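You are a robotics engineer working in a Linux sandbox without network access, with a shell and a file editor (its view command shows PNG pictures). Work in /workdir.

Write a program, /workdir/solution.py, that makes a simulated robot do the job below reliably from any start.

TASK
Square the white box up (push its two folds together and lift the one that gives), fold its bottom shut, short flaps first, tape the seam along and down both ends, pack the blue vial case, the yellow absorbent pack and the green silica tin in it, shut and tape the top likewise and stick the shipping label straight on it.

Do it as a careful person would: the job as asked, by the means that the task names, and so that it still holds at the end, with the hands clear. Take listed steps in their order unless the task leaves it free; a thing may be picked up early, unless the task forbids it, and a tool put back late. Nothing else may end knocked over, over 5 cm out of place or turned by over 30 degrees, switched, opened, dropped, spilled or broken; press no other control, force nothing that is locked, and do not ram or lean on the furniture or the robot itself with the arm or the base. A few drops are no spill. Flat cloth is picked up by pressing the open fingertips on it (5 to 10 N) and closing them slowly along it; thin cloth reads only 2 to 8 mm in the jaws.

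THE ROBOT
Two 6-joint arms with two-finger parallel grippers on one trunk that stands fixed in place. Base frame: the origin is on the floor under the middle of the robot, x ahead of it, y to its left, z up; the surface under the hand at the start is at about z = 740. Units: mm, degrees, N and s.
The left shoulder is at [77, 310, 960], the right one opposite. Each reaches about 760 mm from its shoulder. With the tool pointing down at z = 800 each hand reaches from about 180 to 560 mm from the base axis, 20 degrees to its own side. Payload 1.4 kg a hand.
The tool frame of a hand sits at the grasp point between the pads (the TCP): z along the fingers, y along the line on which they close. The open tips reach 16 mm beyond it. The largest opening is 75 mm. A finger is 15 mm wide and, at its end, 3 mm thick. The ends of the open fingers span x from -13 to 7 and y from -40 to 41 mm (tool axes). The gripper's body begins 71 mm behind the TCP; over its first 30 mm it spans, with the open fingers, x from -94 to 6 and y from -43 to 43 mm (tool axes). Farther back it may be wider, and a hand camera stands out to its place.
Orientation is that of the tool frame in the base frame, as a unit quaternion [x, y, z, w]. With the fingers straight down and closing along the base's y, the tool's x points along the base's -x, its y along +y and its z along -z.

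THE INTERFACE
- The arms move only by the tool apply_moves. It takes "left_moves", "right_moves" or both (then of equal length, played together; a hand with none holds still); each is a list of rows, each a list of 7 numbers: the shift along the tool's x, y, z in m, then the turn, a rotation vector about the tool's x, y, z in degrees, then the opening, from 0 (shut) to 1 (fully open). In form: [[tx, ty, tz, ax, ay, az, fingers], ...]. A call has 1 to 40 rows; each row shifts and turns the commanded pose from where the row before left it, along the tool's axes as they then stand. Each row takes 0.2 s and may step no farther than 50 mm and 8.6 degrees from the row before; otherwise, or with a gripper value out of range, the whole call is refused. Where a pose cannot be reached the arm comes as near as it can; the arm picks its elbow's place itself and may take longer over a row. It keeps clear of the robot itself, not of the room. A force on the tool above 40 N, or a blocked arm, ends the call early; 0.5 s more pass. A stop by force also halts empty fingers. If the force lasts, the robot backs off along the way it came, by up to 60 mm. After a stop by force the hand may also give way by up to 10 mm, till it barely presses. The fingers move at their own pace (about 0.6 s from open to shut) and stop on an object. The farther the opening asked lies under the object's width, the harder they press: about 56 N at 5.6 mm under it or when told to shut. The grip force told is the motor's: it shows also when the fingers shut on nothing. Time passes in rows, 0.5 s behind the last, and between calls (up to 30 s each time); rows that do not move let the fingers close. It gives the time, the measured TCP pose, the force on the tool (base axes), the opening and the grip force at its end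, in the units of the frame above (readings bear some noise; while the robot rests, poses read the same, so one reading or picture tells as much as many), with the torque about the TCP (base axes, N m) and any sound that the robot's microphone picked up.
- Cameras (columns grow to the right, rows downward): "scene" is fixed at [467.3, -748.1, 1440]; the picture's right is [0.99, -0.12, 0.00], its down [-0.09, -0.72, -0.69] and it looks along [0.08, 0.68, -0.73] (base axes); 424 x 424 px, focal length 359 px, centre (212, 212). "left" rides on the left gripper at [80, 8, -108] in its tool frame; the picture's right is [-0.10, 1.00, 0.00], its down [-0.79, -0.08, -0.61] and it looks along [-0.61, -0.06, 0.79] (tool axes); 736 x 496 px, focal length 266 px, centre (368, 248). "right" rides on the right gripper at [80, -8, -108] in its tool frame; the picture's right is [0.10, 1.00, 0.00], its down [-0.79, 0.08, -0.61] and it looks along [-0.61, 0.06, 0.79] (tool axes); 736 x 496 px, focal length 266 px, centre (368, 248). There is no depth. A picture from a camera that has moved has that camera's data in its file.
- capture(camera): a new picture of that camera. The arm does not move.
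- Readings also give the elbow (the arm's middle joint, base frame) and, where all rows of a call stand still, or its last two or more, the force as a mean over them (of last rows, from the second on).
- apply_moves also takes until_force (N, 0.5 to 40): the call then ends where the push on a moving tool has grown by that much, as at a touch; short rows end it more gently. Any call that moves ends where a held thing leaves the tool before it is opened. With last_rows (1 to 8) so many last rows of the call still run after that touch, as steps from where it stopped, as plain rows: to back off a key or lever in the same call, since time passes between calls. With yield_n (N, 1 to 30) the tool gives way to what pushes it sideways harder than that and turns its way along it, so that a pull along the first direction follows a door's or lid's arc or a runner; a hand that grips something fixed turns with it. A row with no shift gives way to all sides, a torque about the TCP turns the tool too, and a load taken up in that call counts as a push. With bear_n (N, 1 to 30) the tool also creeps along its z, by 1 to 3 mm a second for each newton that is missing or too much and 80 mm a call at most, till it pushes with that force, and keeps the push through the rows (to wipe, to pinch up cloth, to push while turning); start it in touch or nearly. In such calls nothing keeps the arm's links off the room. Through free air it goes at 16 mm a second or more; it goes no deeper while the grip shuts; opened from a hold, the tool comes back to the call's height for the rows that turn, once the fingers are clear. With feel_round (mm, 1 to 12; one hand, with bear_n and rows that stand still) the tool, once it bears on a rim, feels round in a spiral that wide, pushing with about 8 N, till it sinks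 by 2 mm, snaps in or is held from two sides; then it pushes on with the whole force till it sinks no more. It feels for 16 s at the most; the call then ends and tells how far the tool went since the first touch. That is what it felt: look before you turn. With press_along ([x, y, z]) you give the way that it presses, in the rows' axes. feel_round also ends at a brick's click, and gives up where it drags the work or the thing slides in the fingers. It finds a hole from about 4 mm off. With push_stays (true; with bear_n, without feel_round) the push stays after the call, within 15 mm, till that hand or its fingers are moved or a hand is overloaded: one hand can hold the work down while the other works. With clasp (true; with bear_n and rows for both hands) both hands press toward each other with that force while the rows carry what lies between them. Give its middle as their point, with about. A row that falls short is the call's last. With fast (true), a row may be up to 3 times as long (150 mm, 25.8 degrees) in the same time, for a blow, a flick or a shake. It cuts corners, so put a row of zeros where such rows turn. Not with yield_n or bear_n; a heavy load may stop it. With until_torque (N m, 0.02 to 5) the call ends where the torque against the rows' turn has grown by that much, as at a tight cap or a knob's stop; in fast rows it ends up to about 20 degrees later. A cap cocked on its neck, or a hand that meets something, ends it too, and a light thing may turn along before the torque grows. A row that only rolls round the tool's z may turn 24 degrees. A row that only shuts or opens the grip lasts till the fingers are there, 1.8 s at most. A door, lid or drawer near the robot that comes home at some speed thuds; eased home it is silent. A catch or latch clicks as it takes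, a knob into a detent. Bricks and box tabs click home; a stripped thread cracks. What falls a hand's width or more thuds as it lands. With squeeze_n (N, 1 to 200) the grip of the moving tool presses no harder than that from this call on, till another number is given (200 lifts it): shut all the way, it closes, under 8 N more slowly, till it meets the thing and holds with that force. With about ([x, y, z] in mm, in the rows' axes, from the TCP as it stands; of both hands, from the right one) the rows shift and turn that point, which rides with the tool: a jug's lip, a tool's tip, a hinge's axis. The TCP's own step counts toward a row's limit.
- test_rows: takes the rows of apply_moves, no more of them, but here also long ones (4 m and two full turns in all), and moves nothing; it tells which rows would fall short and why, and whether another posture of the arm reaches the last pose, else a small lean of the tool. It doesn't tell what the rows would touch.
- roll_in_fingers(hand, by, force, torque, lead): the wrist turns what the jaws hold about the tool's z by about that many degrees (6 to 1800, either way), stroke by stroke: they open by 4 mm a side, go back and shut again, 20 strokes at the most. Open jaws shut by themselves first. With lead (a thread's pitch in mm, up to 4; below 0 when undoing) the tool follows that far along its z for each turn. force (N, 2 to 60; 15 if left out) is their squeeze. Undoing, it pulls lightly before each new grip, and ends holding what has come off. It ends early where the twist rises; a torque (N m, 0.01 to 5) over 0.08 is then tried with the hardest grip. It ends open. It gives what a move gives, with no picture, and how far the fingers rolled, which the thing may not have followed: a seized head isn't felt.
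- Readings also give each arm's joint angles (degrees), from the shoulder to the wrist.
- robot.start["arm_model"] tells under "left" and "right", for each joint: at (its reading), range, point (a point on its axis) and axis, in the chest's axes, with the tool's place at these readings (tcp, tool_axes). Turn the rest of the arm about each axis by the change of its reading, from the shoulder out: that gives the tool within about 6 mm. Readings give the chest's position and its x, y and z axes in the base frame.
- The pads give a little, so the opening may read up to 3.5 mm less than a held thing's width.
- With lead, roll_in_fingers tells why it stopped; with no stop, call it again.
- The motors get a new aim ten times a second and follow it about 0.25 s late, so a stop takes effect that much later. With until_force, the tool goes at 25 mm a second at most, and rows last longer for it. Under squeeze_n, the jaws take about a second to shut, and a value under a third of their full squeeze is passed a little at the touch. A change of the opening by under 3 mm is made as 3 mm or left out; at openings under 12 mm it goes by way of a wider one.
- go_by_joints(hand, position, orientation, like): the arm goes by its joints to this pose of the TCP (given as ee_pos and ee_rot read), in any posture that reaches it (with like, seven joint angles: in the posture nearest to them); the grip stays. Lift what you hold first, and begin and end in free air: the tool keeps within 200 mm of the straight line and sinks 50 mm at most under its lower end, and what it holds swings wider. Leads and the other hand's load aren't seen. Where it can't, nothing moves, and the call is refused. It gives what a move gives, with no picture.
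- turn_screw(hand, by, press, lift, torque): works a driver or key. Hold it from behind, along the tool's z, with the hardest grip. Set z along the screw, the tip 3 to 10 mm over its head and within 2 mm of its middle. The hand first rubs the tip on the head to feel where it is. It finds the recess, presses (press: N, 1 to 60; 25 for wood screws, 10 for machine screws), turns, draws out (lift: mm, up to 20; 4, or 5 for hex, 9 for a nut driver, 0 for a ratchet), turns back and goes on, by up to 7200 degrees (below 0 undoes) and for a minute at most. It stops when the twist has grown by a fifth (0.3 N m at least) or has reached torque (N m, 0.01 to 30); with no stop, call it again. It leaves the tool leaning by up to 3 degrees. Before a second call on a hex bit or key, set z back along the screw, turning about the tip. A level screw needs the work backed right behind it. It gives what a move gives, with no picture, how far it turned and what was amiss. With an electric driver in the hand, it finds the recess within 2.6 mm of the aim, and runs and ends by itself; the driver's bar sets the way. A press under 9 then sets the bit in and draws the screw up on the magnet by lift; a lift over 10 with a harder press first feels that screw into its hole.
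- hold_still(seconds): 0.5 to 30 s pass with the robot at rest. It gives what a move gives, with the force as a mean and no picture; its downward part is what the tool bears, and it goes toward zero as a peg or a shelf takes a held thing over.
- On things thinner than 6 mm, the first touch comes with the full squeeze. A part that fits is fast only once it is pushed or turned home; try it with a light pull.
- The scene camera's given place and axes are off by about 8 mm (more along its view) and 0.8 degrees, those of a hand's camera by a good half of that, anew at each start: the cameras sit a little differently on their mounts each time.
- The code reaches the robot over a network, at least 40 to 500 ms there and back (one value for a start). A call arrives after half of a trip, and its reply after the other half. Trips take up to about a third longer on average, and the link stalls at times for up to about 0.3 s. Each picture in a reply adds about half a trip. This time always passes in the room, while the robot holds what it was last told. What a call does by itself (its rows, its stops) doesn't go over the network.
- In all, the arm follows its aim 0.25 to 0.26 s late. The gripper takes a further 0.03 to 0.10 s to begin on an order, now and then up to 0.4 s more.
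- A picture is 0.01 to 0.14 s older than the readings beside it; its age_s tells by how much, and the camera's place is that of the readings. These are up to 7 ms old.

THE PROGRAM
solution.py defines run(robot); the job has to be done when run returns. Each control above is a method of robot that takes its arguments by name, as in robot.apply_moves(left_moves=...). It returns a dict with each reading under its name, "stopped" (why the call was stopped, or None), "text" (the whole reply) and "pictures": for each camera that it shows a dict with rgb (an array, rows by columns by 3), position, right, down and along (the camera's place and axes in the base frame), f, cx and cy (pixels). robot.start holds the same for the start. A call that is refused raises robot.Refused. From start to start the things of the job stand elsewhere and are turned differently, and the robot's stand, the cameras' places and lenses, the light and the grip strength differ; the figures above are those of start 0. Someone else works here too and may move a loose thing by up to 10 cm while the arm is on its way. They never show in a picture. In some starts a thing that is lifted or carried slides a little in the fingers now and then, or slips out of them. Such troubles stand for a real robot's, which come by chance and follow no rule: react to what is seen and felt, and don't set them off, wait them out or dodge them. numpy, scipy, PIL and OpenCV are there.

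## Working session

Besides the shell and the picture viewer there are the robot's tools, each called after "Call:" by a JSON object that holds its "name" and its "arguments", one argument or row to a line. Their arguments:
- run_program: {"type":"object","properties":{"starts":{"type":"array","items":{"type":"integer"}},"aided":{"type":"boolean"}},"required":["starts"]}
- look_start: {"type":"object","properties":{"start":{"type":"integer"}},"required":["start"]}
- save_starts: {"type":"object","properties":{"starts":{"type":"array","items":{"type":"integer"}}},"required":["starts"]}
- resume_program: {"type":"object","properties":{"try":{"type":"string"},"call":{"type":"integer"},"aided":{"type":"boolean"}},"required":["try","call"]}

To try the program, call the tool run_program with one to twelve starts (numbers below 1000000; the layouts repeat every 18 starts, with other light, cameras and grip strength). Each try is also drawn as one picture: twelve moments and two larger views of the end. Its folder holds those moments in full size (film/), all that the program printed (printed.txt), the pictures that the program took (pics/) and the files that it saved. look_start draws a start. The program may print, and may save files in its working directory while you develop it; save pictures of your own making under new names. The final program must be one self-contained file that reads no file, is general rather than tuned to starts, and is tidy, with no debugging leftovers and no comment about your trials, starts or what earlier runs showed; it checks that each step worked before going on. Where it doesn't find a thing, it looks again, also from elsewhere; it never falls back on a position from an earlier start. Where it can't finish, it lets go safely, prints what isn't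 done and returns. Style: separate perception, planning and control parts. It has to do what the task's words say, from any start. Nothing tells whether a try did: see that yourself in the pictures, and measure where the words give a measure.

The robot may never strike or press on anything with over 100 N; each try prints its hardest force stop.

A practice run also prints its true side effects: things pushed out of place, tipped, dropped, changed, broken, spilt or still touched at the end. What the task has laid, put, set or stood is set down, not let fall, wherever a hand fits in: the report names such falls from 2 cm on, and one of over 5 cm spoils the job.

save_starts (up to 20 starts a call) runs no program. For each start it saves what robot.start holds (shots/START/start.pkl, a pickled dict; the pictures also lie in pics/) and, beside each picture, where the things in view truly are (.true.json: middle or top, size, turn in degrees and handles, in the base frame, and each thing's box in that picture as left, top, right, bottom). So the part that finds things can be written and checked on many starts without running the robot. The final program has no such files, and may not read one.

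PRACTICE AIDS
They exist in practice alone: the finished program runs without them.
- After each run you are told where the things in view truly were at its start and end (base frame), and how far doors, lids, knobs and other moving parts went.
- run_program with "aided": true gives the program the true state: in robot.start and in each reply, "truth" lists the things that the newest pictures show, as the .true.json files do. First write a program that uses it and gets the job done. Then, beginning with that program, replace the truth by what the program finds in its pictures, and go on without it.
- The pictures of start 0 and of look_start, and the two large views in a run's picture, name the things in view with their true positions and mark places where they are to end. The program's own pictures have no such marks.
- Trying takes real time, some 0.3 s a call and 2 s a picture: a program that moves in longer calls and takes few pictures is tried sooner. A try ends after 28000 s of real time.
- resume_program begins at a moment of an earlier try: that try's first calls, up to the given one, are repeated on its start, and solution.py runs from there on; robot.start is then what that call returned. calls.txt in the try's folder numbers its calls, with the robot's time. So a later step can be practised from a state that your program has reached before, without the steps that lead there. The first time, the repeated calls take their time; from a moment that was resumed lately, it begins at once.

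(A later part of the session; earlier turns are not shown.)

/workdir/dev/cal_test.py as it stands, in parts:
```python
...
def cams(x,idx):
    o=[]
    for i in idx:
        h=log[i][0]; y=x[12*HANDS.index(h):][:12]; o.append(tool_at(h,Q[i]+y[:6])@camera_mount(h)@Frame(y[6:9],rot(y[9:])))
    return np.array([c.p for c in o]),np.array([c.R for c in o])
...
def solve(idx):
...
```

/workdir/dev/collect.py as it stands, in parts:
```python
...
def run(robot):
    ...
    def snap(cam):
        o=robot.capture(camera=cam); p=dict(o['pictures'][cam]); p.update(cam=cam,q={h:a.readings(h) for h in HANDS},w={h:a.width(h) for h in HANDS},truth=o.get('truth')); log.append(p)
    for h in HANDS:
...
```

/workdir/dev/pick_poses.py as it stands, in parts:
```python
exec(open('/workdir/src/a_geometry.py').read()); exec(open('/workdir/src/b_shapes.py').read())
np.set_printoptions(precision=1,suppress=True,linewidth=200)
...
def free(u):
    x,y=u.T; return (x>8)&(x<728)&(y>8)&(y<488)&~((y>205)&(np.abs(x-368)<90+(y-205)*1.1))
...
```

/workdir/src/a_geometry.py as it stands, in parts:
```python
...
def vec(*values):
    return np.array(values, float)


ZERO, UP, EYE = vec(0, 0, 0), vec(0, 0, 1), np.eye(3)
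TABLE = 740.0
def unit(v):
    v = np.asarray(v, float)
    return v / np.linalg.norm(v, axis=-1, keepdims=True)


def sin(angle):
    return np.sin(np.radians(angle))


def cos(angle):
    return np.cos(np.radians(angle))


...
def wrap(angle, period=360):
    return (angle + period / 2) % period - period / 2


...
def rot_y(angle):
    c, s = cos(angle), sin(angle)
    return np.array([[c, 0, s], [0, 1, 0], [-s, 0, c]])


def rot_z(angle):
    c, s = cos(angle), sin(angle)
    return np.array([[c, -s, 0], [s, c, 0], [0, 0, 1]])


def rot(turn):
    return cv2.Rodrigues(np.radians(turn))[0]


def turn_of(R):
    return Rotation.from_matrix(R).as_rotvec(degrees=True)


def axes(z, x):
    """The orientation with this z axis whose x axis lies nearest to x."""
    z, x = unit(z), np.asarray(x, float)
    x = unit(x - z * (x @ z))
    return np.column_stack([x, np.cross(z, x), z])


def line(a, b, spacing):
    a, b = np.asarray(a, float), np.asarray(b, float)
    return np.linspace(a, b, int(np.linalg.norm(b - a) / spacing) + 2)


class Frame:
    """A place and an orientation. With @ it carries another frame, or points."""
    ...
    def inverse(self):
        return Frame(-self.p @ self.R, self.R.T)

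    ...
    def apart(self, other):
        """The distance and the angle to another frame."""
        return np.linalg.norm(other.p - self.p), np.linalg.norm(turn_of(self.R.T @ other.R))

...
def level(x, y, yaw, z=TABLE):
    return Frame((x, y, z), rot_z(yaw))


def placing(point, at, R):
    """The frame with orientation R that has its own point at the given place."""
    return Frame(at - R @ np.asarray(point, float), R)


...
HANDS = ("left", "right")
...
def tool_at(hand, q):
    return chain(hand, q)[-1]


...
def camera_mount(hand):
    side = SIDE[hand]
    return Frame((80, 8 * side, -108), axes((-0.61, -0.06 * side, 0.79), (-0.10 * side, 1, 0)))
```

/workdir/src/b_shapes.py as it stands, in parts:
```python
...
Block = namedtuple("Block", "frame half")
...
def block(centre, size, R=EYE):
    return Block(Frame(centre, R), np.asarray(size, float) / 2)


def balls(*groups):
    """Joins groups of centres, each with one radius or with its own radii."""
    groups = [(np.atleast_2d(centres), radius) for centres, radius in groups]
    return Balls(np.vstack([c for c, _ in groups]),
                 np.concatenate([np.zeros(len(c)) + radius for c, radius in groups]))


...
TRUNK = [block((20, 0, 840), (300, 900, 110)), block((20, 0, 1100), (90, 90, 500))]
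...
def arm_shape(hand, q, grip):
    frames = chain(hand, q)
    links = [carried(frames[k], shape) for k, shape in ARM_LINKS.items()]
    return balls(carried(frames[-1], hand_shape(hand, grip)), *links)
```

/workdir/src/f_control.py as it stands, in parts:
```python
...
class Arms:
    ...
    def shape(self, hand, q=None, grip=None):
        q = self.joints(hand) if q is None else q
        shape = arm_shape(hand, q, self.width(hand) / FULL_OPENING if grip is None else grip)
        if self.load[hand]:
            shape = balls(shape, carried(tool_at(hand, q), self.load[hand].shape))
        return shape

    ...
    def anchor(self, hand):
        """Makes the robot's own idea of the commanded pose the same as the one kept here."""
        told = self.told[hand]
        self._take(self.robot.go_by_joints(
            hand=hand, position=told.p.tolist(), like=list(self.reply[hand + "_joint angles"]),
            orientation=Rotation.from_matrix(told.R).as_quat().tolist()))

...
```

View /workdir/v/a.png

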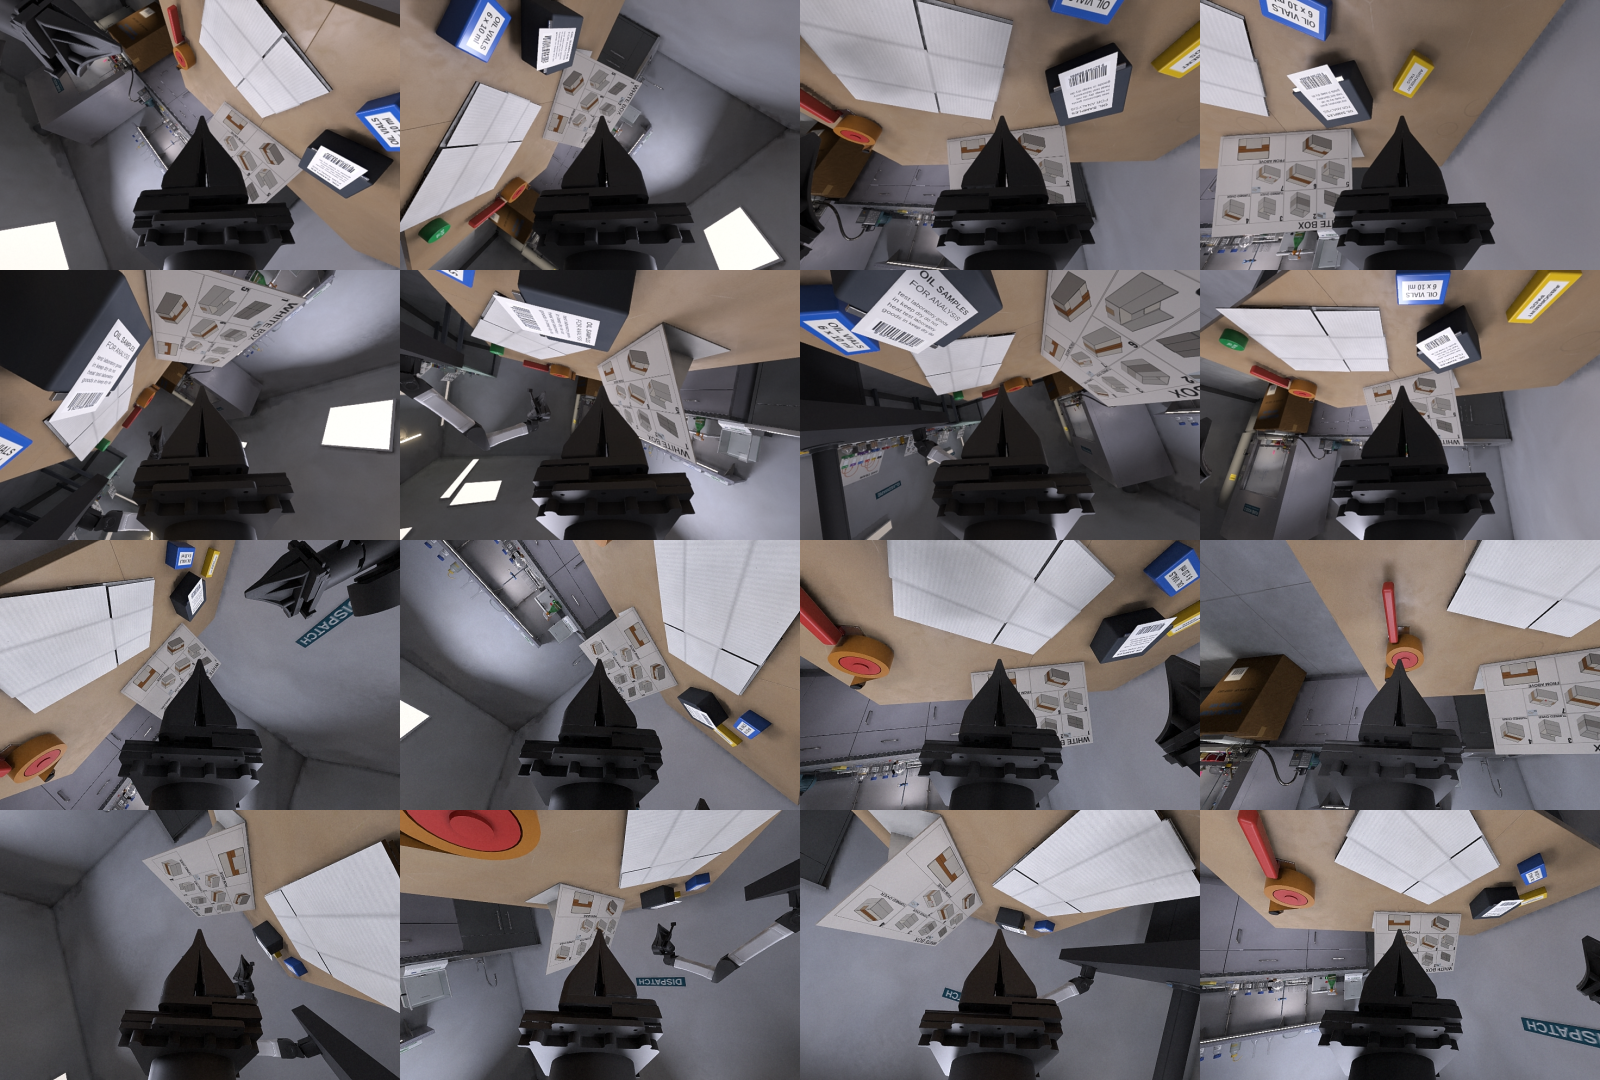

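```bash
cd /workdir; python3 - <<'E'
import pickle,sys
sys.path.insert(0,'dev')
from layouts import truth
exec(open('src/a_geometry.py').read())
np.set_printoptions(precision=2,suppress=True,linewidth=200)
rows=[]
for n in range(18):
    p=pickle.load(open(f'shots/{n}/start.pkl','rb'))['pictures']['scene']; c=Frame(p['position'],np.column_stack([p['right'],p['down'],p['along']]))
    G=np.array([(x,y,745) for x in range(330,640,6) for y in range(-300,300,6)]); X=c.inverse@G; u=(X[:,:2]/X[:,2:]*p['f']+212).astype(int); u=u[((u>=0)&(u<424)).all(1)]
    s=p['rgb'][u[:,1],u[:,0]].astype(float); w=np.median(s[s[:,2]>np.percentile(s[:,2],85)],0)
    im=cv2.GaussianBlur((p['rgb']/w).astype(np.float32),(0,0),1); hsv=cv2.cvtColor(im,cv2.COLOR_RGB2HSV)
    rows.append(hsv.reshape(-1,3)); t=hsv[u[:,1],u[:,0]]; t=t[(t[:,1]>0.2)&(t[:,0]<45)&(t[:,0]>15)]
    print(n,w,'table',np.percentile(t,[10,50,90],axis=0).T.round(2).tolist()) if n%3==0 else 0
A=np.vstack(rows); A=A[A[:,2]>0.15]
H,_,_=np.histogram2d(A[:,1],A[:,0],bins=(100,360),range=((0,1),(0,360)))
im=cv2.applyColorMap((np.log1p(H)/np.log1p(H).max()*255).astype(np.uint8),cv2.COLORMAP_JET); im=cv2.resize(im,(1080,300),interpolation=cv2.INTER_NEAREST)
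for h in range(0,360,30): cv2.putText(im,str(h),(h*3,295),0,0.4,(255,255,255)); cv2.line(im,(h*3,0),(h*3,300),(90,90,90))
for s in range(0,10,2): cv2.putText(im,str(s/10),(540,s*30+4),0,0.4,(255,255,255))
cv2.imwrite('v/a.png',im)
E
```

```text
0 [216. 212. 211.] table [[30.09, 31.61, 33.43], [0.27, 0.32, 0.34], [0.41, 0.62, 0.71]]
3 [221. 208. 204.] table [[30.74, 32.12, 33.12], [0.23, 0.26, 0.31], [0.62, 0.74, 0.8]]
6 [201.5 180.  173. ] table [[29.03, 30.88, 32.51], [0.27, 0.31, 0.33], [0.56, 0.71, 0.78]]
9 [215. 200. 191.] table [[31.4, 33.92, 35.76], [0.24, 0.28, 0.32], [0.55, 0.71, 0.76]]
12 [237. 226. 233.] table [[30.4, 32.75, 33.78], [0.27, 0.3, 0.32], [0.42, 0.71, 0.74]]
15 [199.5 205.  209. ] table [[28.7, 31.16, 32.94], [0.24, 0.27, 0.31], [0.59, 0.71, 0.78]]
```

View /workdir/v/a.png

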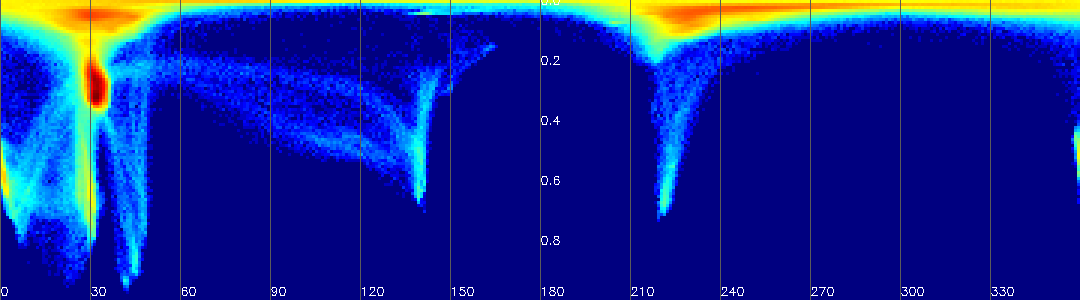

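```bash
cd /workdir/src; cat > c_models.py <<'E'


class Model(namedtuple("Model", "edges tangents skin colours blocks")):
    """What a thing looks like: points on its edges and on its coloured skin, and its bulk."""

    def at(self, frame):
        return Model(frame @ self.edges, self.tangents @ frame.R.T, frame @ self.skin, self.colours,
                     [Block(frame @ b.frame, b.half) for b in self.blocks])


def joined(*models):
    arrays = [np.concatenate(group) for group in list(zip(*models))[:4]]
    return Model(*arrays, [b for model in models for b in model.blocks])


def spread(half, spacing):
    count = max(1, round(2 * half / spacing))
    return ((np.arange(count) + 0.5) / count * 2 - 1) * half


def cuboid(size, colour, centre=ZERO, spacing=12.0):
    """A cuboid, or a plate if one side of it is nought."""
    half = np.asarray(size, float) / 2
    edges, tangents, skin = [], [], []
    for k in range(3):
        i, j = (k + 1) % 3, (k + 2) % 3
        if half[k]:
            for a, b in set(product((-half[i], half[i]), (-half[j], half[j]))):
                along = spread(half[k], spacing)[:, None] * EYE[k]
                edges += list(along + a * EYE[i] + b * EYE[j])
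                tangents += [EYE[k]] * len(along)
        if half[i] and half[j]:
            grid = product({-half[k], half[k]}, spread(half[i], spacing * 1.5), spread(half[j], spacing * 1.5))
            skin += [c * EYE[k] + a * EYE[i] + b * EYE[j] for c, a, b in grid]
    model = Model(np.array(edges), np.array(tangents), np.array(skin), np.full(len(skin), colour),
                  [block(ZERO, size)])
    return model.at(Frame(centre))


def drum(radius, height, colour, centre=ZERO, hollow=0.0):
    """An upright cylinder, or a disc if it has no height."""
    angles = np.linspace(0, 360, int(radius * 0.8), endpoint=False)
    ring = np.column_stack([cos(angles), sin(angles), 0 * angles])
    top, rims = UP * height / 2, {-height / 2, height / 2}
    skin = np.vstack([ring * (radius - 5) + top, ring * (hollow + 5) + top, ring * radius])
    side = radius * 2 * cos(45)
    model = Model(np.vstack([ring * radius + UP * z for z in rims]), np.vstack([np.cross(UP, ring)] * len(rims)),
                  skin, np.full(len(skin), colour),
                  [block(ZERO, (side, side, height), rot_z(a)) for a in (0, 30, 60)])
    return model.at(Frame(centre))


def outline(corners, spacing=10.0):
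    """Edges alone, from pairs of corners."""
    runs = [line(a, b, spacing) for a, b in corners]
    tangents = [np.tile(unit(run[-1] - run[0]), (len(run), 1)) for run in runs]
    return Model(np.vstack(runs), np.vstack(tangents), np.zeros((0, 3)), np.array([], str), [])


def skin_of(model):
    return model._replace(edges=model.edges[:0], tangents=model.tangents[:0])


# Things that lie on the table have their frames on it.

CASE, PACK, TIN = "blue vial case", "yellow absorbent pack", "green silica tin"
GUN, FEEDER, LEAFLET, FLAT = "tape gun", "label feeder", "leaflet", "flat box"
ITEM_SIZE = {CASE: vec(85, 50, 38), PACK: vec(90, 52, 30), TIN: vec(48, 48, 36)}
COLOUR = {CASE: "blue", PACK: "yellow", TIN: "green", GUN: "red", FLAT: "white", FEEDER: "white"}
LABEL_SIZE, LABEL_PLACE = vec(114, 76, 0), vec(-26, 0, 75)
GUN_ROLLER, GUN_ROLL = vec(143.5, -50, 29), vec(38.5, 10, 29)


def flat_box_model():
    """Its x lies along the folds, and the fold that gives is at y = -185."""
    corners = []
    for side in (-1, 1):
        corners += [((126 * side, -178, 13), (126 * side, 28, 13)),
                    ((123 * side, 43, 12.5), (123 * side, 178, 7.7)),
                    ((58 * side, -183, 13), (120 * side, -183, 13)),
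                    ((56 * side, 183, 7.5), (118 * side, 183, 7.5))]
    return joined(outline(corners), skin_of(cuboid((246, 366, 0), "white", (0, 0, 9), 14)))


def gun_model():
    """The gun lies on its side, with its x from the handle toward the roller."""
    return joined(cuboid((133, 28, 26), "red", (-87.5, -18, 29), 9),
                  drum(54, 48, "orange", (38.5, 10, 29), hollow=38), drum(38, 0, "red", (38.5, 10, 54)),
                  drum(12, 52, "dark", GUN_ROLLER))


def leaflet_model():
    sheet = cuboid((282, 420, 0), "grey", spacing=20)
    return sheet.at(placing((-141, 0, 0), ZERO, rot_y(-70)))


MODELS = {
    CASE: cuboid(ITEM_SIZE[CASE], "blue", (0, 0, 19), 7),
    PACK: cuboid(ITEM_SIZE[PACK], "yellow", (0, 0, 15), 7),
    TIN: drum(24, 36, "green", (0, 0, 18)),
    GUN: gun_model(),
    FEEDER: joined(cuboid((118, 120, 72), "dark", (0, 0, 36)), cuboid(LABEL_SIZE, "white", LABEL_PLACE, 6)),
    LEAFLET: leaflet_model(),
    FLAT: flat_box_model(),
}
E
cat > d_perception.py <<'E'


# ======================================================================================
# Perception
# ======================================================================================

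# Hue, its half range, and the least and greatest saturation, after white balance.
TINTS = {"table": (31, 13, 0.17, 0.44), "orange": (27, 9, 0.48, 1), "yellow": (46, 9, 0.42, 1),
         "red": (2, 14, 0.36, 1), "green": (138, 25, 0.25, 1), "blue": (225, 20, 0.36, 1)}


class View:
    """A picture, with the frame of its camera (right, down, along) and the robot's place in it."""

    def __init__(self, name, picture, camera, robot, white):
        self.name, self.rgb, self.camera, self.white = name, picture["rgb"], camera, white
        self.focal, self.centre = picture["f"], vec(picture["cx"], picture["cy"]) - 0.5
        self.free = np.ones(self.rgb.shape[:2], np.uint8)
        pixels, depths = self.project(robot.centres)
        for pixel, depth, radius in zip(pixels, depths, robot.radii):
            if depth > radius + 12 and np.abs(pixel).max() < 3000:
                size = (radius + 6) * self.focal / np.sqrt(depth ** 2 - radius ** 2) + 2
                cv2.circle(self.free, tuple(pixel.astype(int).tolist()), int(size), 0, -1)
        self.free[:3] = self.free[-3:] = self.free[:, :3] = self.free[:, -3:] = 0
        self._maps = {}

    def project(self, points, camera=None):
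        local = (camera or self.camera).inverse @ points
        return local[..., :2] / np.maximum(local[..., 2:], 1) * self.focal + self.centre, local[..., 2]

    def rays(self, pixels):
        """Directions in the camera's own axes."""
        pixels = np.atleast_2d(pixels)
        return unit(np.column_stack([(pixels - self.centre) / self.focal, np.ones(len(pixels))]))

    def on_level(self, pixel, z):
        ray = self.camera.R @ self.rays(pixel)[0]
        return self.camera.p + ray * (z - self.camera.p[2]) / min(ray[2], -1e-3)

    def read(self, image, pixels):
        limit = vec(image.shape[1] - 1, image.shape[0] - 1)
        index = np.clip(pixels + 0.5, 0, limit).astype(int)
        return image[index[..., 1], index[..., 0]]

    def unhidden(self, points, blocks):
        """Which points no block hides."""
        shown = np.ones(len(points), bool)
        reach = 1 - 3.0 / np.linalg.norm(points - self.camera.p, axis=1)
        for frame, half in blocks:
            start = frame.inverse @ self.camera.p
            step = frame.inverse @ points - start + 1e-9
            half = np.maximum(half - 1.0, 0.01)
            a, b = (-half - start) / step, (half - start) / step
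            enter, leave = np.minimum(a, b).max(1), np.maximum(a, b).min(1)
            shown &= ~((enter < leave) & (enter < reach) & (leave > 0))
        return shown

    def shows(self, points, blocks=()):
        pixels, depth = self.project(points)
        return (depth > 25) & (self.read(self.free, pixels) > 0) & self.unhidden(points, blocks)

    @cached_property
    def hsv(self):
        smooth = cv2.GaussianBlur((self.rgb / self.white).astype(np.float32), (0, 0), 0.8)
        hsv = cv2.cvtColor(smooth, cv2.COLOR_RGB2HSV)
        hsv[..., 2] /= np.percentile(hsv[..., 2], 97)
        return hsv

    @cached_property
    def tones(self):
        """The picture on a scale on which steps in the shade count nearly as much as lit ones."""
        return cv2.GaussianBlur(np.log(self.rgb.astype(np.float32) + 40), (0, 0), 0.7)

    def coloured(self, colour):
        if colour not in self._maps:
            hue, saturation, value = self.hsv.transpose(2, 0, 1)
            if colour in TINTS:
                middle, span, low, high = TINTS[colour]
                mask = (np.abs(wrap(hue - middle)) < span) & (saturation > low) & (saturation <= high) & (value > 0.1)
            else:
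                mask = {"white": (saturation < 0.15) & (value > 0.68), "dark": value < 0.38,
                        "grey": (saturation < 0.17) & (value > 0.2)}[colour]
            self._maps[colour] = mask & (self.free > 0)
        return self._maps[colour]

    def likeness(self, colour, blur):
        """1 on this colour, -1 on bare table, 0 where the picture tells nothing."""
        if (colour, blur) not in self._maps:
            image = self.coloured(colour).astype(np.float32) - self.coloured("table")
            self._maps[colour, blur] = cv2.GaussianBlur(image, (0, 0), blur)
        return self._maps[colour, blur]

    def edge_field(self, blur):
        """The edges of the picture, smeared out, as vectors at twice their direction."""
        if blur not in self._maps:
            dx, dy = (cv2.Sobel(self.tones, -1, *order) / 8 for order in ((1, 0), (0, 1)))
            field = np.dstack([(dy * dy - dx * dx).mean(2), -2 * (dx * dy).mean(2)])
            power = np.linalg.norm(field, axis=2)
            strongest = cv2.dilate(power, np.ones((5, 5), np.uint8))
            field *= (self.free / (strongest + 0.02 ** 2))[..., None]
            self._maps[blur] = cv2.GaussianBlur(field, (0, 0), blur) * np.hypot(1, 1.1 * blur)
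        return self._maps[blur]

    def crossings(self, points, tangents, reach):
        """Looks across each edge of a model for the edge in the picture.

        Gives where it is, the direction across it, and whether one was found.
        """
        pixels = self.project(points)[0]
        along = unit(self.project(points + tangents)[0] - pixels + 1e-9)
        across = along[:, ::-1] * (1, -1)
        steps = np.arange(-reach - 1, reach + 1.01, 0.5)
        profile = 0
        for beside in (-1.5, 0, 1.5):
            where = (pixels + along * beside)[:, None] + across[:, None] * steps[:, None]
            profile += cv2.remap(self.tones, where.astype(np.float32), None, cv2.INTER_LINEAR,
                                 borderMode=cv2.BORDER_REPLICATE) / 3
        slope = np.sqrt(((profile[:, 2:] - profile[:, :-2]) ** 2).mean(2))
        before, here, after = slope[:, :-2], slope[:, 1:-1], slope[:, 2:]
        worth = np.where((here >= before) & (here > after) & (here > 0.014),
                         np.sqrt(here) * np.exp(-(steps[2:-2] / reach) ** 2), 0)
        best = np.arange(len(points)), worth.argmax(1)
        fraction = (after - before)[best] / (2 * (2 * here - before - after)[best] + 1e-9)
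        offset = steps[2:-2][best[1]] + 0.5 * np.clip(fraction, -1, 1)
        return pixels + across * offset[:, None], across, worth[best] > 0

    @cached_property
    def features(self):
        sift = cv2.SIFT_create(1200, contrastThreshold=0.02)
        points, words = sift.detectAndCompute(cv2.cvtColor(self.rgb, cv2.COLOR_RGB2GRAY), self.free)
        if words is None:
            return np.zeros((0, 3)), np.zeros((0, 128))
        return self.rays(np.array([p.pt for p in points]) - 0.25), np.sqrt(words / words.sum(1, keepdims=True))


# --- fitting models to views ----------------------------------------------------------

def search(model, guess, reach, turn, views, blocks=()):
    """The model's frame, shifted and turned on the level from a guess, that suits the views best."""
    random, placed = np.random.default_rng(0), model.at(guess)
    blocks = [*placed.blocks, *blocks]
    seen = []
    for view in views:
        edges = np.flatnonzero(view.unhidden(placed.edges, blocks))
        skin = np.flatnonzero(view.unhidden(placed.skin, blocks))
        seen.append((view, random.permutation(edges)[:110], random.permutation(skin)[:60]))

    def moved(points, trials):
        x, y, z = (points - guess.p).T
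        c, s = cos(trials[:, 2:]), sin(trials[:, 2:])
        return guess.p + np.dstack([c * x - s * y + trials[:, :1], s * x + c * y + trials[:, 1:2], z + 0 * c])

    def score(trials, blur):
        total = np.zeros(len(trials))
        for view, edges, skin in seen:
            pixels = view.project(moved(placed.edges[edges], trials))[0]
            ahead = view.project(moved(placed.edges[edges] + placed.tangents[edges], trials))[0]
            x, y = np.moveaxis(unit(ahead - pixels + 1e-9), 2, 0)
            field = view.read(view.edge_field(blur), pixels)
            total += np.minimum(field[..., 0] * (x * x - y * y) + field[..., 1] * 2 * x * y, 1).sum(1)
            for colour in set(placed.colours[skin]):
                pixels = view.project(moved(placed.skin[skin[placed.colours[skin] == colour]], trials))[0]
                total += view.read(view.likeness(colour, blur), pixels).sum(1)
        return total

    limits = vec(reach, reach, turn)
    width = limits / 4
    trials = np.vstack([ZERO, random.uniform(-1, 1, (700, 3)) * limits])
    for blur in (7, 4, 4, 2, 1):
        best = trials[np.argsort(-score(trials, blur))[:12]]
        trials = np.vstack([best, np.repeat(best, 20, 0) + random.normal(0, 1, (240, 3)) * width])
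        width = width / 2
    return Frame(guess.p + vec(*best[0, :2], 0), rot_z(best[0, 2]) @ guess.R)


def edge_pairs(model, view, blocks, reach):
    """The edge points that the view shows and has an edge for, with that edge, and how many it shows."""
    shown = np.flatnonzero(view.shows(model.edges, [*model.blocks, *blocks]))
    if not len(shown):
        return shown, np.zeros((0, 2)), np.zeros((0, 2)), 0
    pixels, across, found = view.crossings(model.edges[shown], model.tangents[shown], reach)
    return shown[found], pixels[found], across[found], len(shown)


def refine(build, spreads, views, blocks=()):
    """Fits the numbers that build a model, all nought at first, to the edges in the views."""
    values = np.zeros(len(spreads))
    for reach in (6, 4, 3):
        model = build(values)
        pairs = [(view, *edge_pairs(model, view, blocks, reach)[:3]) for view in views]
        slopes = np.dstack([build(values + step * 0.1).edges - model.edges for step in np.eye(len(values))]) * 10

        def misfit(change):
            edges = model.edges + slopes @ change
            return np.concatenate([((view.project(edges[index])[0] - pixels) * across).sum(1)
                                   for view, index, pixels, across in pairs])

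        values = values + robust_step(misfit, values, spreads, reach / 2.5)
    return values


def robust_step(misfit, values, spreads, scale):
    """The change of the values that makes the misfits small, giving large ones little weight."""
    count, base = len(values), misfit(0 * values)
    slopes = np.column_stack([misfit(step * 0.01) - base for step in np.eye(count)]) * 100
    prior, change = 1 / np.asarray(spreads, float) ** 2, np.zeros(count)
    for _ in range(6):
        weights = 0.15 / (1 + ((base + slopes @ change) / scale) ** 2) ** 2
        change = -np.linalg.solve(slopes.T * weights @ slopes + np.diag(prior),
                                  slopes.T @ (weights * base) + prior * values)
    return change


def support(model, views, blocks=()):
    """The share of the model's visible edges that the views bear out, and how many points these are."""
    good = total = 0
    for view in views:
        index, pixels, across, shown = edge_pairs(model, view, blocks, 3)
        good += (np.abs(((view.project(model.edges[index])[0] - pixels) * across).sum(1)) < 1.8).sum()
        total += shown
    return good / max(total, 1), total


def nudged(frame, values):
    return Frame(frame.p + vec(values[0], values[1], 0), rot_z(values[2]) @ frame.R)


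def locate(model, guess, reach, turn, views, blocks=()):
    found = search(model, guess, reach, turn, views, blocks)
    if reach > 40 or turn > 30:
        found = search(model, found, 20, 15, views, blocks)
    return nudged(found, refine(lambda values: model.at(nudged(found, values)), (8, 8, 8), views, blocks))


# --- calibration ----------------------------------------------------------------------

# How far an arm's six joint readings, and its camera's place and turn on the mount, may be off.
ARM_SPREADS = vec(0.7, 0.7, 0.7, 2, 2, 3, 4, 4, 4, 0.8, 0.8, 0.8)


def adjusted(frame, values):
    return frame @ Frame(values[:3], rot(values[3:]))


def matched_rays(views):
    """Pairs of rays from two views to the same feature, with the numbers of the views."""
    numbers, rays = [], []
    for (i, a), (j, b) in combinations(enumerate(view.features for view in views), 2):
        if min(len(a[0]), len(b[0])) > 2:
            distance = 2 - 2 * a[1] @ b[1].T
            nearest, rows = np.argpartition(distance, 1, axis=1), np.arange(len(distance))
            clear = distance[rows, nearest[:, 0]] < 0.6 * distance[rows, nearest[:, 1]]
            clear &= distance.argmin(0)[nearest[:, 0]] == rows
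            numbers += [(i, j)] * clear.sum()
            rays.append(np.stack([a[0][clear], b[0][nearest[clear, 0]]], axis=1))
    return np.array(numbers), np.concatenate(rays)


class Calibration:
    """Finds the errors of the joint readings and of the hand cameras' mounts from a set of views."""

    def __init__(self, views, readings):
        self.views, self.readings = views, readings
        self.numbers, self.rays = matched_rays(views)
        self.errors = np.zeros(24)

    def of(self, hand, errors=None):
        return (self.errors if errors is None else errors)[12 * HANDS.index(hand):][:12]

    def cameras(self, errors):
        return [tool_at(view.name, q + self.of(view.name, errors)[:6])
                @ adjusted(camera_mount(view.name), self.of(view.name, errors)[6:])
                for view, q in zip(self.views, self.readings)]

    def _ray_misfit(self, cameras):
        places, turns = np.array([c.p for c in cameras]), np.array([c.R for c in cameras])
        a, b = np.einsum("nkij,nkj->kni", turns[self.numbers], self.rays)
        base = unit(places[self.numbers[:, 0]] - places[self.numbers[:, 1]])
        size = np.sqrt((np.cross(a, base) ** 2 + np.cross(b, base) ** 2).sum(1))
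        return (np.cross(a, b) * base).sum(1) / size * self.views[0].focal

    def _keep(self, errors):
        self.errors = errors
        for view, camera in zip(self.views, self.cameras(errors)):
            view.camera = camera

    def fit_features(self):
        for scale in (30, 16, 8, 4, 3):
            self._keep(self.errors + robust_step(
                lambda change: self._ray_misfit(self.cameras(self.errors + change)) * 4 / scale,
                self.errors, np.tile(ARM_SPREADS, 2), 4))

    def fit_things(self, things):
        """Adds the edges of things of known size, which fix the height; gives their frames anew."""
        names, shifts = list(things), np.zeros(3 * len(things))
        spreads = np.concatenate([ARM_SPREADS, ARM_SPREADS, np.full(len(shifts), 10.0)])

        def placed(values):
            return {name: nudged(things[name], v) for name, v in zip(names, values.reshape(-1, 3))}

        def model(values):
            return joined(*(MODELS[name].at(frame) for name, frame in placed(values).items()))

        for reach in (10, 7, 5, 4, 3):
            pairs = [edge_pairs(model(shifts), view, TRUNK, reach)[:3] for view in self.views]

            def misfit(change):
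                cameras, edges = self.cameras(self.errors + change[:24]), model(shifts + change[24:]).edges
                return np.concatenate([self._ray_misfit(cameras)] + [
                    ((view.project(edges[index], camera)[0] - pixels) * across).sum(1)
                    for view, camera, (index, pixels, across) in zip(self.views, cameras, pairs)])

            change = robust_step(misfit, np.concatenate([self.errors, shifts]), spreads, reach / 1.5)
            self._keep(self.errors + change[:24])
            shifts = shifts + change[24:]
        return placed(shifts)


def align_camera(views, model):
    """The true frame of the fixed camera that took these views, from things whose places are known."""
    given, values = views[0].camera, np.zeros(6)
    for reach in (12, 8, 5, 3, 3):
        pairs = [(view, *edge_pairs(model, view, TRUNK, reach)[:3]) for view in views]

        def misfit(change):
            camera = adjusted(given, values + change)
            return np.concatenate([((view.project(model.edges[index], camera)[0] - pixels) * across).sum(1)
                                   for view, index, pixels, across in pairs])

        values = values + robust_step(misfit, values, (6, 6, 10, 0.8, 0.8, 0.8), reach / 1.5)
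        for view in views:
            view.camera = adjusted(given, values)
    return views[0].camera


def white_of(views):
    """The colour that a camera gives to the box, the brightest thing in the middle of the table."""
    grid = np.array(list(product(range(330, 640, 6), range(-300, 300, 6), [TABLE])))
    tints = []
    for view in views:
        shades = view.read(view.rgb, view.project(grid[view.shows(grid)])[0]).astype(float)
        if len(shades) > 300:
            bright = np.median(shades[shades[:, 2] >= np.percentile(shades[:, 2], 85)], axis=0)
            tints.append(bright / bright.mean())
    return np.median(tints, axis=0) if tints else np.ones(3)


# --- finding things on the table ------------------------------------------------------

TABLE_GRID = np.array(list(product(range(250, 860, 5), range(-700, 700, 5), [TABLE])))


def colour_peak(views, colours, height, size, blocks=()):
    """Where on the table most views agree on a patch of these colours, so high and so wide."""
    points = TABLE_GRID + UP * height
    votes, seen = np.zeros(len(points)), np.zeros(len(points))
    for view in views:
        shown = view.shows(points, blocks)
        votes += shown * sum(view.read(view.coloured(colour), view.project(points)[0]) for colour in colours)
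        seen += shown
    share = (votes / (seen + 0.3)).reshape(len(set(points[:, 0])), -1)
    share = cv2.GaussianBlur(share, (0, 0), size / 15).ravel()
    return TABLE_GRID[share.argmax()] if share.max() > 0.25 else None
E
cat > /workdir/dev/lib.py <<'E'
import pickle,glob,time,sys
for f in sorted(glob.glob('/workdir/src/[a-y]_*.py')): exec(compile(open(f).read(),f,'exec'))
np.set_printoptions(precision=1,suppress=True,linewidth=200)
def given(p): return Frame(p['position'],np.column_stack([p['right'],p['down'],p['along']]))
def mkview(p,white=np.ones(3)):
    c=p['cam']; robot=balls(*(arm_shape(h,p['q'][h],p['w'][h]/75) for h in HANDS))
    return View(c,p,given(p) if c=='scene' else tool_at(c,p['q'][c])@camera_mount(c),robot,white)
def truth_of(log):
    T={}
    for p in log:
        t=p['truth'] or []; t=t['things'] if isinstance(t,dict) else t
        for x in t: T[x['name']]=x
    return T
def true_frames(T):
    o={}
    for n,k,d in ((CASE,CASE,0),(PACK,PACK,0),(TIN,TIN,0),(GUN,'red tape gun',0),(FEEDER,'label feeder',90)):
        if k in T: o[n]=level(*T[k]['centre'][:2],T[k]['yaw']+d)
    if 'white box' in T: o[FLAT]=level(*T['white box']['centre'][:2],T['white box']['yaw']+90)@Frame((0,-75,0))
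    if 'box leaflet' in T: o[LEAFLET]=level(*T['box leaflet']['centre'][:2],T['box leaflet']['yaw']+90)@Frame((-96.5,0,0))
    return o
def overlay(view,model,blocks=(),scale=1):
    im=cv2.resize(view.rgb[:,:,::-1],None,fx=scale,fy=scale,interpolation=cv2.INTER_CUBIC); m=cv2.resize(view.free,im.shape[1::-1])==0; im[m]=(im[m]*0.7+[60,0,0]).astype(np.uint8)
    s=view.shows(model.edges,[*model.blocks,*blocks]); u=(view.project(model.edges[s])[0]+.5)*scale-.5
    for x in u: cv2.circle(im,tuple((x*16).astype(int).tolist()),20,(255,0,255),-1,cv2.LINE_AA,4)
    return im
def montage(ims,cols,w=None,name='a'):
    if w: ims=[cv2.resize(i,(w,int(i.shape[0]*w/i.shape[1])),interpolation=cv2.INTER_AREA) for i in ims]
    H=max(i.shape[0] for i in ims); W=max(i.shape[1] for i in ims); ims=[cv2.copyMakeBorder(i,0,H-i.shape[0],0,W-i.shape[1],0) for i in ims]; ims+=[ims[0]*0]*(-len(ims)%cols)
    cv2.imwrite(f'/workdir/v/{name}.png',np.vstack([np.hstack(ims[i:i+cols]) for i in range(0,len(ims),cols)]))
def diff(a,b,period=360): return np.r_[(a.p-b.p)[:2],wrap(a.yaw-b.yaw,period)]
E
cat > /workdir/dev/t1.py <<'E'
exec(open('/workdir/dev/lib.py').read())
for n in map(int,sys.argv[1:]):
    t0=time.time(); log=pickle.load(open(f'/workdir/runs/055_start{n}/survey.pkl','rb')); TF=true_frames(truth_of(log))
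    V=[mkview(p) for p in log]
    for c in ('left','right','scene'):
        w=white_of([v for v in V if v.name==c])
        for v in V:
            if v.name==c: v.white=w
    H=[v for v in V if v.name!='scene']; cal=Calibration(H,[p['q'][p['cam']] for p in log if p['cam']!='scene']); cal.fit_features()
    print(n,len(cal.rays),(np.abs(cal._ray_misfit(cal.cameras(cal.errors)))<1.5).sum(),cal.errors,round(time.time()-t0))
    things={}
    for name,cols,h,size,turn in ((FLAT,['white'],9,250,45),(CASE,['blue'],20,60,90),(PACK,['yellow'],15,60,90),(TIN,['green'],20,40,1)):
        p=colour_peak(H,cols,h,size); things[name]=locate(MODELS[name],level(*p[:2],0),50 if name==FLAT else 25,turn,H,TRUNK)
    print('  ',[diff(f,TF[k],180 if k!=TIN else 1) for k,f in things.items()],round(time.time()-t0))
    things=cal.fit_things(things); print('  ',cal.errors,(np.abs(cal._ray_misfit(cal.cameras(cal.errors)))<1.5).sum())
    print('  ',[(diff(f,TF[k],180 if k!=TIN else 1),round(float(support(MODELS[k].at(f),H)[0]),2)) for k,f in things.items()],round(time.time()-t0))
    M=joined(*(MODELS[k].at(f) for k,f in things.items())); S=[v for v in V if v.name=='scene']; g=S[0].camera; c=align_camera(S,M); print('   scene',g.apart(c),support(M,S))
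    pickle.dump([(v.camera.p,v.camera.R,v.white) for v in V],open(f'/workdir/runs/055_start{n}/cams.pkl','wb'))
M=joined(*(MODELS[k].at(f) for k,f in TF.items()))
montage([overlay(V[i],M) for i in (0,3,7,9)],2)
E
cd /workdir; python3 dev/t1.py 1 8 13 14
```

```text
1 5308 3626 [ 0.3  0.6  0.7 -1.9  1.4  1.5  2.4  4.2 -3.  -0.2 -0.1 -0.2  0.4  0.4  0.5 -1.5  2.  -0.5  0.4 -1.7  4.  -0.1 -0.3 -0.3] 3
   [array([-3.9,  1. ,  0. ]), array([ 1.1, -6.4,  0.7]), array([ 1.6, -3. ,  0.2]), array([-3.6,  2.4, -0.4])] 11
   [ 0.4  0.2 -0.2 -0.8  1.4  1.5  2.4  5.5 -2.6 -0.2 -0.  -0.2  0.6 -0.1  0.1 -0.9  2.1 -0.5 -0.3  1.4  5.8  0.1 -0.3 -0.3] 3520
   [(array([ 3.4, -1.3, -0.1]), 0.96), (array([ 4.6, -1.1,  0. ]), 0.86), (array([ 4.4, -1.1, -0. ]), 0.82), (array([ 3.2, -2.8, -0.3]), 0.85)] 12
   scene (np.float64(8.231759477494721), np.float64(0.5644902935535591)) (np.float64(0.9818840579710145), 552)
8 4284 2782 [ 0.6  1.1  0.8  0.5 -1.7  2.9 -1.   2.9 -1.6  0.  -0.5 -0.1  1.1  0.9  0.9 -2.6 -0.8  0.3  0.5 -1.7 -8.7 -0.2  0.1  0.1] 3
   [array([-10.5,  14.6,   1.3]), array([-9. ,  8.5,  3.4]), array([-16.1,   2.3,   1.4]), array([-2.6, 28. ,  0.5])] 9
   [ 1.   0.8 -0.4  1.7 -1.7  3.1 -0.1  3.4 -3.3  0.  -0.5 -0.1  1.5  0.2 -0.1 -1.3 -0.8  0.4  1.3  0.1 -7.7 -0.2  0.  -0.1] 2577
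   [(array([-0.4, 13.8,  1.4]), 0.85), (array([-6.7, 12.8,  1.4]), 0.82), (array([-11.6,  15.7,   1.4]), 0.78), (array([5.1, 9.4, 0.5]), 0.87)] 10
   scene (np.float64(8.37729281519366), np.float64(0.6818185204585347)) (np.float64(0.9887387387387387), 444)
13 3900 2740 [ 1.7  0.9  0.7  1.6  2.1  1.9  3.7  1.8  3.5  0.2  0.2 -0.1  0.1  0.8  0.4 -0.7 -2.8  3.7  1.1 -3.4  0.2 -0.2 -0.1  0.2] 2
   [array([-13.5,  12.6,   1.2]), array([-14.8,   5. ,   0.7]), array([-11.6,   6. ,   0.2]), array([-6.4, 13.4,  0.2])] 9
   [ 1.7  0.5  0.1  2.2  2.1  2.1  5.   1.6  1.5  0.2  0.2 -0.2  0.1  0.1  0.3 -0.2 -2.8  3.4 -1.3 -1.2 -1.4 -0.1 -0.1  0.3] 2700
   [(array([-8.2,  9.6,  0.3]), 0.92), (array([-12.5,  11. ,   1.3]), 0.9), (array([-11.1,   9.3,   0. ]), 0.92), (array([-3.5,  9. ,  0.2]), 0.8)] 9
   scene (np.float64(4.335229804978871), np.float64(0.3194393379500244)) (np.float64(0.9942528735632183), 522)
14 6019 4198 [ 0.7  0.8  0.  -0.  -0.7  0.1  4.9  0.1  0.1  0.4 -0.2 -0.8  1.   0.5  0.2 -2.5  0.7  0.9 -1.1 -2.3  1.3  0.2  0.3  0.4] 3
   [array([-1.3,  8.5,  0.2]), array([-5.8,  6.2,  0.9]), array([-3.9,  4.8,  0.5]), array([ 4.7, 16. ,  0.1])] 10
   [ 0.7  0.2 -0.1  0.3 -0.7  0.   4.9  1.5  1.2  0.5 -0.2 -0.7  1.3  0.  -0.2 -1.7  0.8  0.8 -2.1 -0.5  4.3  0.2  0.3  0.5] 4124
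   [(array([4.3, 7.3, 0.5]), 0.89), (array([-3.7,  7.4,  1. ]), 0.71), (array([-0.5,  6.3,  0.9]), 0.82), (array([8.9, 4.6, 0.2]), 0.86)] 11
   scene (np.float64(12.482516958083533), np.float64(1.3521889110732537)) (np.float64(1.0), 513)
```

```bash
cd /workdir; cat > dev/t2.py <<'E'
exec(open('/workdir/dev/lib.py').read())
out={}
for n in (1,8,13,14):
    log=pickle.load(open(f'/workdir/runs/055_start{n}/survey.pkl','rb')); TF=true_frames(truth_of(log)); cams=pickle.load(open(f'/workdir/runs/055_start{n}/cams.pkl','rb'))
    V=[mkview(p,c[2]) for p,c in zip(log,cams)]
    for v,c in zip(V,cams): v.camera=Frame(c[0],c[1])
    H=[v for v in V if v.name!='scene']; Q=[p['q'][p['cam']] for p in log if p['cam']!='scene']
    names=[FLAT,CASE,PACK,TIN]; things={k:locate(MODELS[k],TF[k],22,4,H,TRUNK) for k in names}
    num,rays=matched_rays(H); cal=Calibration.__new__(Calibration); cal.views=H; cal.numbers=num; cal.rays=rays
    # free bundle: every camera by itself
    for reach in (6,4,3,3,2.5):
        M=joined(*(MODELS[k].at(f) for k,f in things.items())); pairs=[edge_pairs(M,v,TRUNK,reach)[:3] for v in H]
        def mis(x):
            C=[adjusted(v.camera,x[6*i:6*i+6]) for i,v in enumerate(H)]; E=joined(*(MODELS[k].at(nudged(f,x[96+3*i:][:3])) for i,(k,f) in enumerate(things.items()))).edges
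            return np.concatenate([cal._ray_misfit(C)]+[((v.project(E[i],c)[0]-p)*a).sum(1) for v,c,(i,p,a) in zip(H,C,pairs)])*3
        x=robust_step(mis,np.zeros(108),np.r_[np.tile([5,5,5,1,1,1],16),[3]*12],reach)
        for i,v in enumerate(H): v.camera=adjusted(v.camera,x[6*i:6*i+6])
        things={k:nudged(f,x[96+3*i:][:3]) for i,(k,f) in enumerate(things.items())}
    r=least_squares(lambda x:np.concatenate([(level(x[0],x[1],x[2],0)@things[k].p-TF[k].p)[:2] for k in names]),np.zeros(3)); A=level(*r.x,0)
    print(n,'align',r.x,r.fun,'inl',(np.abs(cal._ray_misfit([v.camera for v in H]))<1.5).sum(),support(M,H))
    out[n]=[(v.name,q,(A@v.camera).p,(A@v.camera).R) for v,q in zip(H,Q)]
pickle.dump(out,open('/workdir/dev/truecams.pkl','wb'))
E
python3 dev/t2.py; cat > dev/t3.py <<'E'
exec(open('/workdir/dev/lib.py').read())
out=pickle.load(open('/workdir/dev/truecams.pkl','rb'))
for n,L in out.items():
    for h in HANDS:
        D=[(q,Frame(p,R)) for k,q,p,R in L if k==h]
        def res(x,w=5):
            o=[]
            for q,c in D:
                m=tool_at(h,q+x[:6])@adjusted(camera_mount(h),x[6:12]); o.append(np.r_[c.p-m.p,w*turn_of(c.R@m.R.T)])
            return np.array(o)
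        r=least_squares(lambda x:np.r_[res(x).ravel()/1.5,x/ARM_SPREADS],np.zeros(12)); e=res(r.x,10)
        print(n,h,r.x,'rms',np.sqrt((e**2).mean(0)))
        if n==8: print(e.round(0).astype(int).T)
E
python3 dev/t3.py
```

```text
1 align [-3.9 -1.5  0.2] [ 0.  -1.  -0.   3.9 -0.   0.   0.  -2.8] inl 3677 (np.float64(0.9504598042123998), 3371)
8 align [ 0.2 -4.1 -1.4] [-0.6 -1.1  0.2  1.2  0.8  3.8 -0.3 -3.9] inl 2787 (np.float64(0.9197994987468672), 2793)
13 align [ 5.3 -3.4 -0.9] [ 0.  -1.1  0.6  2.1 -0.4  1.5 -0.2 -2.5] inl 2747 (np.float64(0.9707024355806565), 2833)
14 align [-3.  -0.9 -1. ] [-0.6 -0.3 -0.4 -0.6  0.4 -0.4  0.6  1.2] inl 4235 (np.float64(0.8645797890438924), 2939)
1 left [ 0.2  0.2 -1.4  0.9  0.9  1.1  1.1  6.3 -6.1  0.  -0.  -0. ] rms [2.  3.2 2.9 1.8 3.  2.8]
1 right [ 0.6 -0.3  0.2 -0.6  1.6 -0.6 -0.6  2.6  5.4  0.2 -0.3 -0.3] rms [1.5 2.5 2.5 2.4 2.2 2.1]
8 left [-0.8  1.3 -1.7  2.4 -1.8  2.8 -0.1  4.2  1.9  0.3 -0.3  0. ] rms [2.4 2.3 2.2 2.6 1.9 2. ]
[[ 0  2  1  1 -2  2  6  0]
 [-5  2 -2 -1 -2  1  1 -1]
 [-2 -2  3  4  1  1 -1  1]
 [ 3  3  2 -5 -2 -2  1 -1]
 [-3  3  1  2  2 -2  1  1]
 [ 4  0 -1  0  2  2 -1  1]]
8 right [ -0.7  -0.8   1.4  -1.7  -1.2  -0.1   1.6   1.4 -11.3  -0.2   0.1  -0.1] rms [2.8 2.2 4.1 3.5 3.1 2.7]
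[[-3 -1 -2  0 -2 -3 -6  0]
 [-1 -2  0 -5  2  0  2 -3]
 [ 4  5 -1 -8  2 -2 -1  3]
 [ 0  3 -2  5  4 -3 -6  1]
 [-1 -6 -2 -6  0  0 -1  0]
 [ 4  3  1  2 -2  2 -4  0]]
13 left [ 0.8  1.  -1.2  2.5  2.5  2.1  5.3  0.5  7.8  0.4  0.4 -0.1] rms [2.5 2.1 4.5 1.2 2.6 1.5]
13 right [-1.3 -0.   0.4  0.  -3.   2.7 -2.4 -0.8 -1.6 -0.3 -0.2  0.4] rms [2.  2.8 1.7 2.9 2.3 2.4]
14 left [-0.5  0.4 -0.8  1.  -0.9 -0.1  4.7  1.4  3.3  0.6 -0.2 -0.6] rms [1.2 1.6 0.8 2.  1.6 1.7]
14 right [ 0.2 -0.7  0.8 -1.5  0.5  0.8 -0.8  1.2 -0.4  0.2  0.2  0.3] rms [2.4 2.6 3.2 2.4 2.  1.9]
```

```bash
cd /workdir; cat > dev/t4.py <<'E'
exec(open('/workdir/dev/lib.py').read())
n=1; log=pickle.load(open(f'/workdir/runs/055_start{n}/survey.pkl','rb')); TF=true_frames(truth_of(log)); out=pickle.load(open('/workdir/dev/truecams.pkl','rb'))[n]
H=[mkview(p) for p in log if p['cam']!='scene']
for v,c in zip(H,out): v.camera=Frame(c[2],c[3])
M=joined(*(MODELS[k].at(f) for k,f in TF.items()))
montage([overlay(H[4],M,scale=2)[:520],overlay(H[15],M,scale=2)[:520]],1)
E
python3 dev/t4.py
```

```text
(no output)
```

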